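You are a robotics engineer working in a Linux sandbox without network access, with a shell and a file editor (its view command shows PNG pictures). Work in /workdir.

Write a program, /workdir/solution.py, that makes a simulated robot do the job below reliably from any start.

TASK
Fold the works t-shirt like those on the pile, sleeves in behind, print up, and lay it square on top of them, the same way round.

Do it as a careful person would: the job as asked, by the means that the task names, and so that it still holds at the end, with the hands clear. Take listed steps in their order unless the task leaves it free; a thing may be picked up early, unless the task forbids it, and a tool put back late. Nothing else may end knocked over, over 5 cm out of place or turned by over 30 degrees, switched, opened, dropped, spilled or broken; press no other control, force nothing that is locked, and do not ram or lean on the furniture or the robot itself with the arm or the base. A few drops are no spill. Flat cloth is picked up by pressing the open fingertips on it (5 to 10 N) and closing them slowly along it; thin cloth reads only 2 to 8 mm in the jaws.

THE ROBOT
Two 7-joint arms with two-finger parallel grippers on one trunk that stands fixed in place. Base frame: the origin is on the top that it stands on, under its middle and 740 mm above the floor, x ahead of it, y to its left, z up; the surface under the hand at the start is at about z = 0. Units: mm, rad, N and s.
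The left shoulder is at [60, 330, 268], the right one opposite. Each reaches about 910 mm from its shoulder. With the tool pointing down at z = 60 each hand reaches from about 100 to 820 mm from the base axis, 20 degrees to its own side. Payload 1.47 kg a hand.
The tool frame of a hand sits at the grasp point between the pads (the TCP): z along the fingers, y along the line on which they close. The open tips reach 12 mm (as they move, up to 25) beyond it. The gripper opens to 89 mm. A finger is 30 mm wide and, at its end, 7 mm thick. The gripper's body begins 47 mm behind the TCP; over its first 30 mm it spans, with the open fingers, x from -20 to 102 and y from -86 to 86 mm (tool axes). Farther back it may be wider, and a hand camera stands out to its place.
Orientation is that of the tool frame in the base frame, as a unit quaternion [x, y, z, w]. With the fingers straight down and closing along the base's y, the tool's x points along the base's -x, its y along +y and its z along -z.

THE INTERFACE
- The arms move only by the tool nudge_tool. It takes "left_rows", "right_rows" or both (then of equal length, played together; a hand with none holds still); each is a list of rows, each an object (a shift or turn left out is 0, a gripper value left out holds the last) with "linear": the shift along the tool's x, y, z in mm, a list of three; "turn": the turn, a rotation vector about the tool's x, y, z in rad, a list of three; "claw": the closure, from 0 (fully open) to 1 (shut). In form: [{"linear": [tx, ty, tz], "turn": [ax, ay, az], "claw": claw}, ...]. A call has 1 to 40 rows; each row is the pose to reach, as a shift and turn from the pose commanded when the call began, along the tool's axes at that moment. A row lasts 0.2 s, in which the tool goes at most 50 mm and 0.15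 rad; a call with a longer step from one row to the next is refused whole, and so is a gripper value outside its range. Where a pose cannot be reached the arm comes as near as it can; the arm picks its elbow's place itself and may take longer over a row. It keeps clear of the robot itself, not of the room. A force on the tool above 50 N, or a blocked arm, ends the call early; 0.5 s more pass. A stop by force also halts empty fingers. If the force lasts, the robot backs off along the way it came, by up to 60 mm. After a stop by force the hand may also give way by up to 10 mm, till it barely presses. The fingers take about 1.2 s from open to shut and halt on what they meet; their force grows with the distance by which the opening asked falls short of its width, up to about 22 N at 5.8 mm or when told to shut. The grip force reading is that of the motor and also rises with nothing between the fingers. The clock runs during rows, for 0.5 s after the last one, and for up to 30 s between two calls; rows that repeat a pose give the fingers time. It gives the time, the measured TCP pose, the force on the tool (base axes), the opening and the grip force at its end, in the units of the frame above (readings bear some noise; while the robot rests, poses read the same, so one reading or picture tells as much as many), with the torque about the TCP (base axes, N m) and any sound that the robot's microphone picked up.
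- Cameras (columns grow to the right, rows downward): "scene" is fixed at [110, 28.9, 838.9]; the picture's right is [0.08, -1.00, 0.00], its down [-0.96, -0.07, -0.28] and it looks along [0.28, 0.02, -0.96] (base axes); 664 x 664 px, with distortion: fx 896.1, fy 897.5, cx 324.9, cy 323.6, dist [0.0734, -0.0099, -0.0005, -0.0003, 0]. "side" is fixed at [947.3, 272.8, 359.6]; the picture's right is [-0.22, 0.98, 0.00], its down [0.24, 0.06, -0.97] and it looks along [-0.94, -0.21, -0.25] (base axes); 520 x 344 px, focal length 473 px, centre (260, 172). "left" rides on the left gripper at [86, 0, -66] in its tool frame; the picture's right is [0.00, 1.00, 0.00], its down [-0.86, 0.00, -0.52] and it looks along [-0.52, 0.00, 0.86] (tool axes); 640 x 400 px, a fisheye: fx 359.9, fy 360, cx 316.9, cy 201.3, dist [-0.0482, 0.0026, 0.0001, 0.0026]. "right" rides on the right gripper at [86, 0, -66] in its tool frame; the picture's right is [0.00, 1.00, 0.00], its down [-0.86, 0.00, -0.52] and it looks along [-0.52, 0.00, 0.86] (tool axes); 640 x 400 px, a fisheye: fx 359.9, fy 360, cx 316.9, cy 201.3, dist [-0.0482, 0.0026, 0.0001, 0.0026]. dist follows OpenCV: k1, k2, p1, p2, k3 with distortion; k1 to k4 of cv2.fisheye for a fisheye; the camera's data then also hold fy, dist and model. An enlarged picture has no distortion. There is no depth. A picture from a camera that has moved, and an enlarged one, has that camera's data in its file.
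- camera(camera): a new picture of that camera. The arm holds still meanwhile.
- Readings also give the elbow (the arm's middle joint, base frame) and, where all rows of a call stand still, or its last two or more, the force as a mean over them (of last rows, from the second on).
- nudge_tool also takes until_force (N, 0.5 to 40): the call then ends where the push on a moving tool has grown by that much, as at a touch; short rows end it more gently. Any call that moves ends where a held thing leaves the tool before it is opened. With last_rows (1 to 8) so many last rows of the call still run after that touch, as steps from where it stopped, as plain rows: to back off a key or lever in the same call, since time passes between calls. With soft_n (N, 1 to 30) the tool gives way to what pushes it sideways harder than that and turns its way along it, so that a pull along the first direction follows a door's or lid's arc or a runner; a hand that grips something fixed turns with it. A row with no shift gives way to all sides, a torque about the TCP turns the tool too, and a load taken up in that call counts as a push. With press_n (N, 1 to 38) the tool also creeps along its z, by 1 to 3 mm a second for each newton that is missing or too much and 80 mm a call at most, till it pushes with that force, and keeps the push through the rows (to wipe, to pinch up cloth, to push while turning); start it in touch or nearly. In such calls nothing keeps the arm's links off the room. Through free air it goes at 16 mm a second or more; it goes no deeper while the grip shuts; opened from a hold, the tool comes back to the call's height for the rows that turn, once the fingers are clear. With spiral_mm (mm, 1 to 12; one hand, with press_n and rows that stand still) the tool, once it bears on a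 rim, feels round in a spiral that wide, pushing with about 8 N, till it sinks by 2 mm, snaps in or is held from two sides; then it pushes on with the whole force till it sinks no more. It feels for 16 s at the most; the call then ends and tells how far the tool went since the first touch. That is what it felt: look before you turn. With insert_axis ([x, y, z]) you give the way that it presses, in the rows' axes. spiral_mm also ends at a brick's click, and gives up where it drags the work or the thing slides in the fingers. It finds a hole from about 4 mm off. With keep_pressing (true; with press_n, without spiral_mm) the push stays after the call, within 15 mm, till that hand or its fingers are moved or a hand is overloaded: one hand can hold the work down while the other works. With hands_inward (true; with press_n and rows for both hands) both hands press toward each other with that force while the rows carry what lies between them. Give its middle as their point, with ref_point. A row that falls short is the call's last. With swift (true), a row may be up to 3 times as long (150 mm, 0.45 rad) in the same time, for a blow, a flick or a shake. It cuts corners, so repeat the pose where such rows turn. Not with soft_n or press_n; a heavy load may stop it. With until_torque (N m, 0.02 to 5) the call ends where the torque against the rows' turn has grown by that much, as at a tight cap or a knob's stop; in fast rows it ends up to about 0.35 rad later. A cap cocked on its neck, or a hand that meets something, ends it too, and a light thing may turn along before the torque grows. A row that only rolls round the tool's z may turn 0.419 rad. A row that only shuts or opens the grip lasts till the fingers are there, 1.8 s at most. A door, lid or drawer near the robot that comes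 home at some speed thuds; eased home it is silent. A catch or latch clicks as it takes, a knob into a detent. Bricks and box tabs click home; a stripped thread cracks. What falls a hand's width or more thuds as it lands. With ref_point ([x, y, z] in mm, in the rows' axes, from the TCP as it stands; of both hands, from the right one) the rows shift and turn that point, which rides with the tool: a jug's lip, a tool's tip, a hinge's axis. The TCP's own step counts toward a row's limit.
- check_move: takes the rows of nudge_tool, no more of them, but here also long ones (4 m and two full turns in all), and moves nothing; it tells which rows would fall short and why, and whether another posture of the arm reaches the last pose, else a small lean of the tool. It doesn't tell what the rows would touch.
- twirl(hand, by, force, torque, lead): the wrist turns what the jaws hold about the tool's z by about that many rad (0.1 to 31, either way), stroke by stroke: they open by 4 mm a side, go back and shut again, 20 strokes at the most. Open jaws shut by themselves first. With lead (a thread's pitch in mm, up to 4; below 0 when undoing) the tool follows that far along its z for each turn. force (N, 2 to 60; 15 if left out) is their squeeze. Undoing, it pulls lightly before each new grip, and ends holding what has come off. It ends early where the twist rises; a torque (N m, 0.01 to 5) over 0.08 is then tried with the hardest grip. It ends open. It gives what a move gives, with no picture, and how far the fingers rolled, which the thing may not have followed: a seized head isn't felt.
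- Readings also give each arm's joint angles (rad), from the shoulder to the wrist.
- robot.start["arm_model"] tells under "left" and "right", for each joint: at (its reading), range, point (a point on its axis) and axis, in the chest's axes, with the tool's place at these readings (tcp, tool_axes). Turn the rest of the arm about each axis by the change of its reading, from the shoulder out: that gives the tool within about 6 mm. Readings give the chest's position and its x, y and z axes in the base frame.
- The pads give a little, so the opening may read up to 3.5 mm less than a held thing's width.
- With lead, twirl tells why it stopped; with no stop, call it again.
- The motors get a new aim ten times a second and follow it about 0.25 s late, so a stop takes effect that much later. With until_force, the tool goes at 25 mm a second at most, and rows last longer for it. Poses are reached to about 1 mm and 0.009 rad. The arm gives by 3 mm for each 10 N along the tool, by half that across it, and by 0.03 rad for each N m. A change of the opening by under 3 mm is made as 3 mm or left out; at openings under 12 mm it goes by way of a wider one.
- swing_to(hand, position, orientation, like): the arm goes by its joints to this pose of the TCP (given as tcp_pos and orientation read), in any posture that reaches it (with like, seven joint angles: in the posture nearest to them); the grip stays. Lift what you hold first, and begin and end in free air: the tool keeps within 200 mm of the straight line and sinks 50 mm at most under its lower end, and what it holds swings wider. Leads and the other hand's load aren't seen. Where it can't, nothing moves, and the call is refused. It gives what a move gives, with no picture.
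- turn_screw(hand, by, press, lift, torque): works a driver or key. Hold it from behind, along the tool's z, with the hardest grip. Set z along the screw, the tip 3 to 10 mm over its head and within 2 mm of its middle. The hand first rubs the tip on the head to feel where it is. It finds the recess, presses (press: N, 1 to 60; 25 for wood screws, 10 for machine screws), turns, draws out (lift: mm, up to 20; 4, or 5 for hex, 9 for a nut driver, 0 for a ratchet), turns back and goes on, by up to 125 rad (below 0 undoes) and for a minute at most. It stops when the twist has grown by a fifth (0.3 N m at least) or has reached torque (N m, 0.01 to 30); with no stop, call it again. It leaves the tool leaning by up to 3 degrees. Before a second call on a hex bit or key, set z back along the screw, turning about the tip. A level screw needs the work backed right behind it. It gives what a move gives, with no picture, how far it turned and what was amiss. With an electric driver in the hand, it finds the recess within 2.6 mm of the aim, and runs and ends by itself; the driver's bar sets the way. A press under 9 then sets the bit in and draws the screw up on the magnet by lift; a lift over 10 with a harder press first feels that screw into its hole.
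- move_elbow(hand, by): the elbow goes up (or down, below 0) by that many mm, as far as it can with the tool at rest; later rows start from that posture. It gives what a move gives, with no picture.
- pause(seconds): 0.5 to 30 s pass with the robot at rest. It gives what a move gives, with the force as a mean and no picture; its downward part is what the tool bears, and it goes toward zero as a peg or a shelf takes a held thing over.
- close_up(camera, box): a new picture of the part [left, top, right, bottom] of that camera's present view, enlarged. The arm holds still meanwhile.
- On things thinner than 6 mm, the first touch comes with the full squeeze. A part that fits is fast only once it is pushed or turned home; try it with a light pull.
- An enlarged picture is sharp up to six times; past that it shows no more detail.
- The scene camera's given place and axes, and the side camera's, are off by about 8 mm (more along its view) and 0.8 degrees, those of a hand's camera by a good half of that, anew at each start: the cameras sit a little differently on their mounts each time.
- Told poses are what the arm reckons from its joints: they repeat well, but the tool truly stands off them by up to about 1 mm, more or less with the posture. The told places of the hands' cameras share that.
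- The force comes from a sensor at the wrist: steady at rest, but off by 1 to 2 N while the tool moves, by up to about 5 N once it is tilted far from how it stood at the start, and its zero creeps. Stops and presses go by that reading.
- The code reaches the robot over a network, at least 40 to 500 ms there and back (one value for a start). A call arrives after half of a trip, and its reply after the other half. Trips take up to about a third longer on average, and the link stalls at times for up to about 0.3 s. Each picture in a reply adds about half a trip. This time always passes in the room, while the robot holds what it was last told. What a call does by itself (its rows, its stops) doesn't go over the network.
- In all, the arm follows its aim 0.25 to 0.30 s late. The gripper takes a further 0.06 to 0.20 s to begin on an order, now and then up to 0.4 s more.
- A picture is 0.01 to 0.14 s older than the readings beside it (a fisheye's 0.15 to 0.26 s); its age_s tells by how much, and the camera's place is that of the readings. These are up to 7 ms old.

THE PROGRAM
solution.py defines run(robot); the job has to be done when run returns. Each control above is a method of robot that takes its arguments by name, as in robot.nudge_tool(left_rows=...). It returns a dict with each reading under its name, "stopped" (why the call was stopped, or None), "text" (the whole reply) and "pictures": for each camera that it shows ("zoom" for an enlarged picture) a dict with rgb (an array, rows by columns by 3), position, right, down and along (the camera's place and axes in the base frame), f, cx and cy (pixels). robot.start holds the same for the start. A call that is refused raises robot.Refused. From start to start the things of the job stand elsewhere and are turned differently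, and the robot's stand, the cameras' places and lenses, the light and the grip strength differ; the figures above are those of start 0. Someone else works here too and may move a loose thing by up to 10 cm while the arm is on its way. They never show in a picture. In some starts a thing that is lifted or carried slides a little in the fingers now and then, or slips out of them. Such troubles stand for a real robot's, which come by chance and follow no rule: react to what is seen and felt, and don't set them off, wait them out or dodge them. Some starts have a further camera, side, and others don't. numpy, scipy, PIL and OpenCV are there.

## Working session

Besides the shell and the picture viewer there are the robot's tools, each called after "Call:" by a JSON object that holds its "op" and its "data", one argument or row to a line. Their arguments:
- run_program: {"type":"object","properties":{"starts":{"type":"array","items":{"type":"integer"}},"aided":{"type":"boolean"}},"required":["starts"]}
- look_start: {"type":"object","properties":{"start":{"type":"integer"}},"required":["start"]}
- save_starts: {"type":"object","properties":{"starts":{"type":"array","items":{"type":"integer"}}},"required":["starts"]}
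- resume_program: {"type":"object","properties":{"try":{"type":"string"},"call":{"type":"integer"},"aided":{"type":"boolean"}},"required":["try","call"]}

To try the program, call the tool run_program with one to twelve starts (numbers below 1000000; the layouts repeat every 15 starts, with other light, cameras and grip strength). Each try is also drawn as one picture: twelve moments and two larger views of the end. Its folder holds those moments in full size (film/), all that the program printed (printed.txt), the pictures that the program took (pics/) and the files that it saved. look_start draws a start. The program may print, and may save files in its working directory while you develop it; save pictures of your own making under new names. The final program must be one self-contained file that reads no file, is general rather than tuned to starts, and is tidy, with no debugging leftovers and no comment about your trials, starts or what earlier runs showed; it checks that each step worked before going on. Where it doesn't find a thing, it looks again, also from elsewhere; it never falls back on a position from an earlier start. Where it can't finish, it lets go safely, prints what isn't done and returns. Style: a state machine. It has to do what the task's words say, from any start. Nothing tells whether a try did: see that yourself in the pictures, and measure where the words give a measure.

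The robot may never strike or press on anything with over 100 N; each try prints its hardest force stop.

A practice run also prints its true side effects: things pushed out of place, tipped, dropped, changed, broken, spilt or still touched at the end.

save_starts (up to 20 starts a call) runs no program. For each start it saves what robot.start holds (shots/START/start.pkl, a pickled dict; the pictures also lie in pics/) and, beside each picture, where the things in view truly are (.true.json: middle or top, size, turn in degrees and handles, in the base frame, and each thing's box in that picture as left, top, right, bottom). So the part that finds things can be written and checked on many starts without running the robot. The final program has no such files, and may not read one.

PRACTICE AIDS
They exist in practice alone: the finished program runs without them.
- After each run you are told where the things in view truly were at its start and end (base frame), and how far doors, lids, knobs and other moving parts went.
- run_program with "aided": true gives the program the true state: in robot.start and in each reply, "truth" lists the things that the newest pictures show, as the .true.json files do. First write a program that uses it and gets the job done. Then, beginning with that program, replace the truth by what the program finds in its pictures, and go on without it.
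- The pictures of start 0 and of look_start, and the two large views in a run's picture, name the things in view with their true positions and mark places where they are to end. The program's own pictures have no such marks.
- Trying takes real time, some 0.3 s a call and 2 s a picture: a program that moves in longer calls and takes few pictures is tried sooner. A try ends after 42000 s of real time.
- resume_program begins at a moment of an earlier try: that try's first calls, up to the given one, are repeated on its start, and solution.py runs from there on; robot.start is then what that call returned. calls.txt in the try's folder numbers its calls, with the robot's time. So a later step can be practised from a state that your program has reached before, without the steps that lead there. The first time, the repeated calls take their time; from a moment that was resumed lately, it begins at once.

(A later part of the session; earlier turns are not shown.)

View /workdir/pics/v.png

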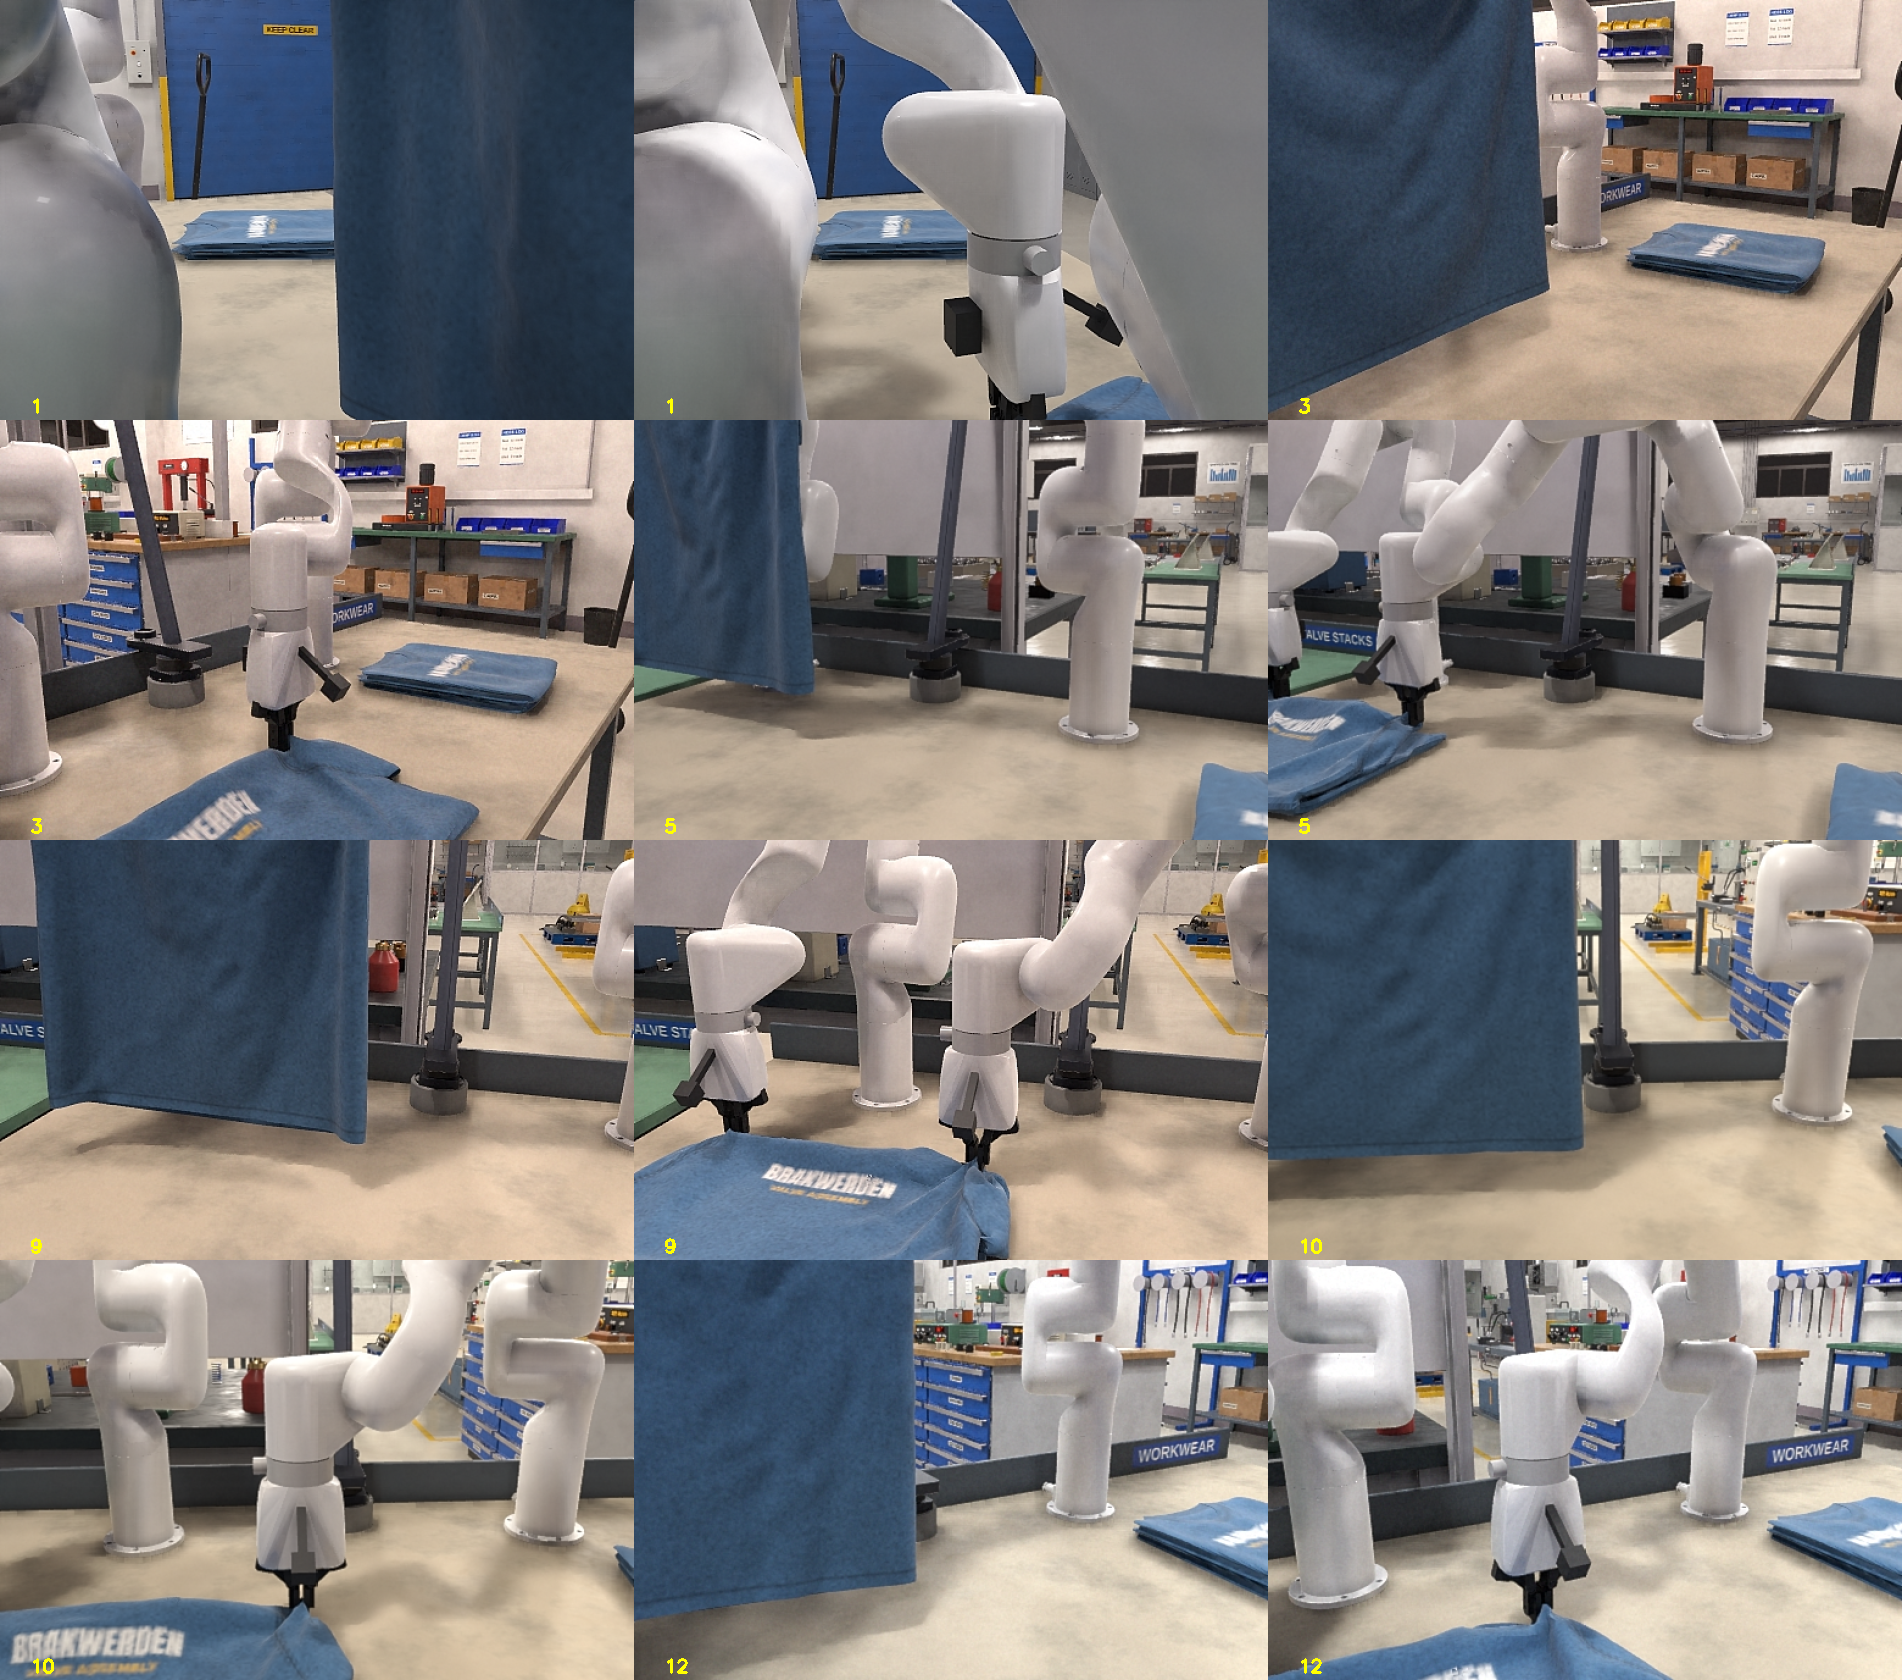

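```bash
cd /workdir; ls; ls dev; wc dev/main.py
```

```text
dev
pics
runs
shots
solution.py
start0
arm.py
build.py
cal.py
e1.py
e2.py
e3.py
e4.py
e5.py
e6.py
e7.py
e8.py
fake.py
fake2.py
fake3.py
lib.py
log.txt
main.py
main12.py
main14.py
main15.py
main18.py
mk.sh
py
see.py
steps.py
vw.py
  667  3689 30885 dev/main.py
```

```bash
cd /workdir; sed -n 1,420p dev/main.py
```

```text
"""Fold the t-shirt like those on the pile and lay it square on top of them.

The shirt is pinched at the shoulder and the hem on the line of one side fold and held up, so that this side and its
sleeve drop behind. Laid down with a reversal, it folds over the other side too and lies as a strip, print up. The strip
is then pinched at both edges on the line of the cross fold, lifted, turned and laid on the pile, collar first. Where
the right arm cannot reach that far, the left hand draws the folded shirt the rest of the way.

Lengths are in mm, angles in degrees. A hand's pose is [x, y, z, yaw, lean towards x, lean towards y].
"""
import re
from itertools import combinations

import cv2
import numpy as np
from scipy.optimize import least_squares
from scipy.spatial.transform import Rotation

HANDS = ("left", "right")
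SHOULDER = {"left": np.array([60.0, 330, 268]), "right": np.array([60.0, -330, 268])}
YAW_MIDDLE = {"left": 152.0, "right": -175.0}   # yaw, from the arm's bearing, with the last joint in mid range
FINGERS_DOWN = np.diag([-1.0, 1.0, -1.0])
WIDE_OPEN = 89.0
TIP = 24.0              # from the TCP to the tips of the shut fingers
LOW_REACH = 862.0       # level distance from its shoulder to which a hand brings its tips
PILE_TOP = 39.0
COLLAR_X, FOLDING_Y = 225.0, -300.0     # where the collar is laid for the first fold
CAMERA_AHEAD = {"left": 180, "right": -180}     # yaw with the camera on the far side of the fingers
PRINT_V = 141.0         # from the top of the collar to the middle of the print

RES, FAR, LEFT = 1.5, 690.0, 1050.0             # the top view: mm a cell, and its first cell
GRID = np.stack(np.meshgrid(np.arange(FAR, 40, -RES), np.arange(LEFT, -800, -RES), indexing="ij"), -1)
#DEV<
import time
LOG = open("log.txt", "w")
T0 = time.time()
TUNE = {}
def say(*a):
    print(*a, file=LOG, flush=True)
def rd(v):
    return np.round(np.asarray(v, float)).astype(int).tolist()
#DEV>


class Setback(Exception):
    """A step did not work out."""


# ---------------------------------------------------------------- geometry

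def norm(v):
    return np.linalg.norm(v, axis=-1)


def unit(v):
    return np.asarray(v, float) / norm(v)


def bearing(v):
    return np.degrees(np.arctan2(v[1], v[0]))


def way(degrees):
    return np.array([np.cos(np.radians(degrees)), np.sin(np.radians(degrees))])


def nearest_turn(degrees, to, period=360):
    return to + (degrees - to + period / 2) % period - period / 2


def pose(xy, z, yaw, lean=(0, 0)):
    return np.array([xy[0], xy[1], z, yaw, lean[0], lean[1]], float)


def shifted(q, xy=(0, 0), z=0):
    return q + [xy[0], xy[1], z, 0, 0, 0]


def axes(q):
    tilt = Rotation.from_rotvec(np.radians([q[5], -q[4], 0]))
    return (tilt * Rotation.from_euler("z", q[3], degrees=True)).as_matrix() @ FINGERS_DOWN


def wrist(hand, q):
    """The middle of the wrist, from the shoulder."""
    z = axes(q)[:, 2]
    w = q[:3] - 247 * z - SHOULDER[hand]
    return w - 76 * unit(w - (w @ z) * z)


def elbow_x(hand, q):
    w = wrist(hand, q)
    d, level = norm(w), norm(w[:2])
    rise = np.arctan2(w[2], level) + np.arccos(np.clip((298 ** 2 + d * d - 351 ** 2) / (2 * 298 * d), -1, 1))
    return SHOULDER[hand][0] + 298 * np.cos(rise) * w[0] / level


def eased(hand, q):
    """The pose, leaned so that the arm reaches it and the elbow stays off the back of the bench."""
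    q = q.copy()
    out = unit(q[:2] - SHOULDER[hand][:2])
    while elbow_x(hand, q) < -60 and q[4:] @ out > -40:
        q[4:] -= out
    while norm(wrist(hand, q)) > 632 and q[4:] @ out < 110:
        q[4:] += out
    return q


def holding(hand, xy, z, yaw, lean=(0, 0)):
    """A pose with the fingertips at the given point."""
    q = pose(xy, z, yaw, lean)
    for _ in range(3):
        q[:3] = np.r_[xy, z] - TIP * axes(q)[:, 2]
        q = eased(hand, q)
    return q


def pinching(hand, xy, z, yaw, least=0):
    """A pose with both fingertips on the surface at height z, leaned only about the line on which they close."""
    ahead = way(yaw) * np.sign(way(yaw)[0])
    back = max(np.clip((260 - xy[0]) / 4, 0, 22), np.clip((230 - norm(xy - SHOULDER[hand][:2])) / 3.6, 0, 35))
    for lean in [-back] if back else range(least, 50, 5):
        q = pose(xy, z + 28, yaw, lean * ahead)
        if norm(wrist(hand, q)) < 630:
            break
    R = axes(q)
    q[2] = z - TIP * R[2, 2] + 15 * abs(R[2, 0])
    q[:2] -= 12 * R[:2, 2]
    return q


# ---------------------------------------------------------------- seeing

def camera_frame(picture):
    return np.array([picture["right"], picture["down"], picture["along"]], float).T


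def corrected(picture, error):
    """The picture with its camera put right by a mount error: a shift in mm and a turn in tenths of a degree."""
    R = camera_frame(picture)
    right, down, along = (R @ Rotation.from_rotvec(np.radians(error[3:] / 10)).as_matrix()).T
    return dict(picture, position=picture["position"] + R @ error[:3], right=right, down=down, along=along)


def project(picture, points):
    """Columns and rows of points in a hand camera's fisheye picture."""
    x, y, z = np.moveaxis((points - picture["position"]) @ camera_frame(picture), -1, 0)
    r = np.hypot(x, y) + 1e-9
    t = np.arctan2(r, z)
    scale = t * np.polyval([*picture["dist"][::-1], 1], t * t) / r
    column = np.where(t < 1.25, picture["cx"] + picture["f"] * x * scale, -1e4)
    return column.astype(np.float32), (picture["cy"] + picture["fy"] * y * scale).astype(np.float32)


def square(n):
    return np.ones((n, n), np.uint8)


class View:
    """A picture laid out on the level plane at height z, as if seen from above."""

    def __init__(self, picture, z):
        columns, rows = project(picture, np.dstack([GRID, np.full(GRID.shape[:2], z)]))
        rgb = cv2.remap(picture["rgb"], columns, rows, cv2.INTER_LINEAR).astype(np.float32)
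        self.red, green, blue = np.moveaxis(cv2.GaussianBlur(rgb, (0, 0), 0.8), -1, 0)
        self.light = (self.red + green + blue) / 3
        self.blueness = (blue - self.red) / (blue + self.red + 20)
        self.cloth = cv2.morphologyEx((self.blueness > 0.1).astype(np.uint8), cv2.MORPH_OPEN, square(3))


def outlines(*views, least=30000):
    """The outlines of the cloth that any of the views shows."""
    cloth = np.max([view.cloth for view in views], axis=0)
    found = cv2.findContours(cloth, cv2.RETR_EXTERNAL, cv2.CHAIN_APPROX_NONE)[0]
    return [GRID[c[:, 0, 1], c[:, 0, 0]] for c in found if cv2.contourArea(c) * RES ** 2 > least]


def area(outline):
    return cv2.contourArea(outline.astype(np.float32))


def middle(outline):
    m = cv2.moments(outline.astype(np.float32))
    return np.array([m["m10"], m["m01"]]) / m["m00"]


def outline_near(xy, *views):
    found = outlines(*views)
    if not found:
        raise Setback("no cloth in sight")
    return min(found, key=lambda outline: norm(middle(outline) - xy))


def furthest(points, degrees):
    return points[np.argmax(points @ way(degrees))]


def edge_point(outline, corner, distance, degrees):
    """Of the outline's points at this distance from a corner, the one furthest in the given direction."""
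    return furthest(outline[abs(norm(outline - corner) - distance) < RES], degrees)


class Box:
    """A rectangle on the table. Its size is [along, across] its bearing."""

    def __init__(self, centre, turn, size):
        self.centre, self.turn, self.size = np.asarray(centre, float), turn, np.asarray(size, float)
        self.axes = np.array([way(turn), way(turn + 90)])

    @classmethod
    def around(cls, points, about):
        turn = nearest_turn(cv2.minAreaRect(points.astype(np.float32))[2], about, 90)
        frame = cls((0, 0), turn, (0, 0))
        low, high = frame.local(points).min(0), frame.local(points).max(0)
        return cls(frame.point(*(low + high) / 2), turn, high - low)

    def local(self, points):
        return (points - self.centre) @ self.axes.T

    def point(self, along, across):
        return self.centre + np.array([along, across]) @ self.axes

    def __repr__(self): return f"Box({rd(self.centre)} {self.turn:.1f} {rd(self.size)})"  #DEV


def filled(outline):
    mask = np.zeros(GRID.shape[:2], np.uint8)
    return cv2.fillPoly(mask, [np.int32(([FAR, LEFT] - outline)[:, ::-1] / RES + 0.5)], 1)


def lettering(view, outline, about):
    """The box of the print inside an outline, or None."""
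    inside = cv2.erode(filled(outline), square(7)) > 0
    white = inside & (view.red > 1.9 * np.median(view.red[inside])) & (abs(view.blueness) < 0.12)
    n, labels, stats, _ = cv2.connectedComponentsWithStats(cv2.morphologyEx(white.astype(np.uint8), cv2.MORPH_CLOSE, square(7)))
    if n < 2 or stats[1:, cv2.CC_STAT_AREA].max() * RES ** 2 < 2500:
        return None
    return Box.around(GRID[labels == 1 + np.argmax(stats[1:, cv2.CC_STAT_AREA])], about)


def shared_points(a, b):
    """Spots on the cloth that two views both show, at their places in each."""
    def texture(view):
        log = np.log(view.light + 20)
        return np.clip(128 + 500 * (log - cv2.GaussianBlur(log, (0, 0), 8)), 0, 255).astype(np.uint8)

    clear = cv2.erode(((a.light > 45) & (b.light > 45)).astype(np.uint8), square(21)) & cv2.dilate(a.cloth, square(9))
    first, second = texture(a), texture(b)
    p = cv2.goodFeaturesToTrack(first, 150, 0.03, 10, mask=clear, blockSize=7)
    if p is None:
        return np.zeros((2, 0, 2))
    q, found, _ = cv2.calcOpticalFlowPyrLK(first, second, p, None, winSize=(21, 21), maxLevel=3)
    back = cv2.calcOpticalFlowPyrLK(second, first, q, None, winSize=(21, 21), maxLevel=3)[0]
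    good = (found[:, 0] > 0) & (norm(back - p)[:, 0] < 0.5)
    return [FAR, LEFT] - RES * np.array([p[good, 0, ::-1], q[good, 0, ::-1]])


def mount_errors(shots, z=10):
    """The errors of the hand cameras' mounts with which the rays to shared spots meet best."""
    views = [View(picture, z) for _, picture in shots]
    pairs = [(i, j, *shared_points(views[i], views[j])) for i, j in combinations(range(len(shots)), 2)]

    def rays(k, xy, errors):
        hand, told = shots[k]
        true = corrected(told, errors.reshape(2, 6)[HANDS.index(hand)])
        d = (np.c_[xy, np.full(len(xy), z)] - told["position"]) @ camera_frame(told) @ camera_frame(true).T
        slope = d[:, :2] / d[:, 2:]
        return true["position"][:2] + slope * (z - true["position"][2]), slope

    def misfit(errors):
        parts = [np.tile(errors / 40, 100)]     # small errors are likelier; spread out, this escapes the robust loss
        for i, j, in_i, in_j in pairs:
            (p, s), (q, t) = rays(i, in_i, errors), rays(j, in_j, errors)
            gap, spread = p - q, s - t
            rise = -(gap * spread).sum(1) / ((spread ** 2).sum(1) + 0.001)
            parts.append((gap + rise[:, None] * spread).ravel() / 3)
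        return np.concatenate(parts)

    return dict(zip(HANDS, least_squares(misfit, np.zeros(12), loss="cauchy").x.reshape(2, 6)))


# ---------------------------------------------------------------- moving

def between(start, end, speed):
    """For each hand, the poses of the rows of a straight move."""
    rows = 1
    for hand in end:
        d = end[hand] - start[hand]
        turns = [Rotation.from_matrix(axes(start[hand] + s * d)) for s in np.linspace(0, 1, 9)]
        turn = 8 * max((a.inv() * b).magnitude() for a, b in zip(turns, turns[1:]))
        rows = max(rows, int(np.ceil(norm(d[:3]) / (0.2 * speed))), int(np.ceil(turn / 0.145)))
    return {hand: list(np.linspace(start[hand], end[hand], rows + 1)[1:]) for hand in end}


class Arms:
    """Moves the hands by poses in the base frame and keeps the newest readings."""

    def __init__(self, robot):
        self.robot = robot
        self.readings = dict(robot.start)
        self.yaw = {hand: YAW_MIDDLE[hand] + bearing(self.position(hand) - SHOULDER[hand]) for hand in HANDS}
        self.calls = 0  #DEV

    def call(self, control, **arguments):
        self.calls += 1  #DEV
        try:
            reply = getattr(self.robot, control)(**arguments)
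        except self.robot.Refused as refusal:
            raise Setback(f"a move was refused ({refusal})") from None
        self.readings.update(reply)
        if control != "camera": self.log(control[:5], reply)  #DEV
        return reply

    def position(self, hand):
        return np.array(self.readings[hand + "_tcp_pos"], float)

    def rotation(self, hand):
        return Rotation.from_quat(self.readings[hand + "_orientation"]).as_matrix()

    def force(self, hand):
        return np.array(self.readings[hand + "_wrist_force"], float)

    def width(self, hand):
        return self.readings[hand + "_grip_width"]

    def at(self, hand):
        p, R = self.position(hand), self.rotation(hand)
        level = norm(R[:2, 2])
        lean = R[:2, 2] / max(level, 1e-9) * np.degrees(np.arctan2(level, -R[2, 2]))
        upright = axes(pose(p, 0, 0, lean)).T @ R
        return pose(p, p[2], nearest_turn(-bearing(upright[:, 0]), self.yaw[hand]), lean)

    def row(self, hand, q, opening):
        R = self.rotation(hand)
        row = {"linear": (R.T @ (q[:3] - self.position(hand))).tolist(),
               "turn": Rotation.from_matrix(R.T @ axes(q)).as_rotvec().tolist()}
        return row if opening is None else dict(row, claw=1 - opening / WIDE_OPEN)

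    def play(self, paths, opening=None, **options):
        """Runs through a pose a row. After a row that falls short it carries on from where the hands are."""
        shortfalls = 0
        while any(paths.values()):
            rows = {hand + "_rows": [self.row(hand, q, opening) for q in path[:40]] for hand, path in paths.items()}
            reply = self.call("nudge_tool", **rows, **options)
            short = [int(re.search(r"row (\d+)", why).group(1)) for key, why in reply.items() if "out of reach" in key]
            stop = reply["stopped"]
            if stop and "left the tool" in stop and min(self.width(hand) for hand in paths) > 20:
                short, stop = short + [int(re.search(r"row (\d+)", stop).group(1))], None   # open jaws came off a touch
            done = min(short + [len(path[:40]) for path in paths.values()])
            self.yaw.update({hand: path[done - 1][3] for hand, path in paths.items()})
            shortfalls += bool(short)
            if stop or shortfalls > 8:
                raise Setback(f"a move ended early ({stop or 'out of reach'})")
            paths = {hand: path[done:] for hand, path in paths.items()}
            if short and any(paths.values()):
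                link = between({hand: self.at(hand) for hand in paths},
                               {hand: path[:2][-1] for hand, path in paths.items()}, 200)
                paths = {hand: link[hand] + path[2:] for hand, path in paths.items()}

    def go(self, *goals, speed=230, opening=None, **options):
        """Moves straight from goal to goal. Each gives a pose for the same hands."""
        start = {hand: self.at(hand) for hand in goals[0]}
        paths = {hand: [] for hand in start}
        for goal in goals:
            end = {hand: eased(hand, q) if q[2] > 100 else q for hand, q in goal.items()}
            for hand, part in between(start, end, speed).items():
                paths[hand] += part
            start = end
        self.play(paths, opening, **options)

    def swing(self, hand, q, elbow_out=0.0):
        """Goes to a pose by the joints, into the posture with the elbow up, or so many rad out to the right."""
        q = eased(hand, q)
        towards, sign = bearing(wrist(hand, q)), -1 if hand == "left" else 1
        like = [sign * (np.radians(towards) - elbow_out), elbow_out / 2, sign * elbow_out, 1.7, 0, 1.4,
                -sign * np.radians(q[3] - towards - YAW_MIDDLE[hand])]
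        self.call("swing_to", hand=hand, position=q[:3].tolist(), like=[float(v) for v in like],
                  orientation=Rotation.from_matrix(axes(q)).as_quat().tolist())
        self.yaw[hand] = q[3]

    def raise_elbows(self):
        """Brings an elbow that has drifted towards the back of the bench up again."""
        for hand in HANDS:
            if self.readings[hand + "_elbow"][0] < -70:
                self.call("move_elbow", hand=hand, by=80)

    def picture(self, hand):
        picture = self.call("camera", camera=hand)["pictures"][hand]
        return dict(picture, position=np.array(picture["position"], float))

    def hover(self, grips, opening):
        for hand, q in grips.items():
            y = max(q[1], 0) if hand == "left" else min(q[1], -100)
            self.swing(hand, pose((max(q[0], 280), y), 210, q[3], q[4:]), TUNE["eo"] if hand == "right" and q[0] > 450 else 0)
        for height in (100, 45):
            self.go({hand: shifted(q, z=height) for hand, q in grips.items()}, opening=opening)
            self.raise_elbows()

    def pinch(self, grips, opening, press=7):
        self.go({hand: shifted(q, z=7) for hand, q in grips.items()}, speed=100, opening=opening)
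        rows = [{"claw": 1 - opening / WIDE_OPEN}] * 3 + [{"claw": 1.0}]
        if TUNE["dry"]: return self.call("nudge_tool", **{hand + "_rows": rows for hand in grips})  #DEV
        self.call("nudge_tool", **{hand + "_rows": rows for hand in grips}, press_n=press)
        if min(self.width(hand) for hand in grips) < 1:
            raise Setback("a pinch came up empty")

    def release(self, hands, opening=34):
        paths = {}
        for hand in hands:
            q = self.at(hand)
            back = 70 * unit([0, 0, 0.3] - axes(q)[:, 2])
            paths[hand] = [shifted(q, share * back[:2], share * back[2]) for share in (0, 0.12, 0.45, 1)]
        self.play(paths, opening)

    def tension(self):
        return (self.force("right") - self.force("left")) @ unit(self.position("left") - self.position("right")) / 2

    def tighten(self, tension, most):
        """Moves the hands apart until the cloth between them pulls so hard. Returns by how much."""
        gone = 0.0
        while self.tension() < tension - 0.4 and gone < most:
```

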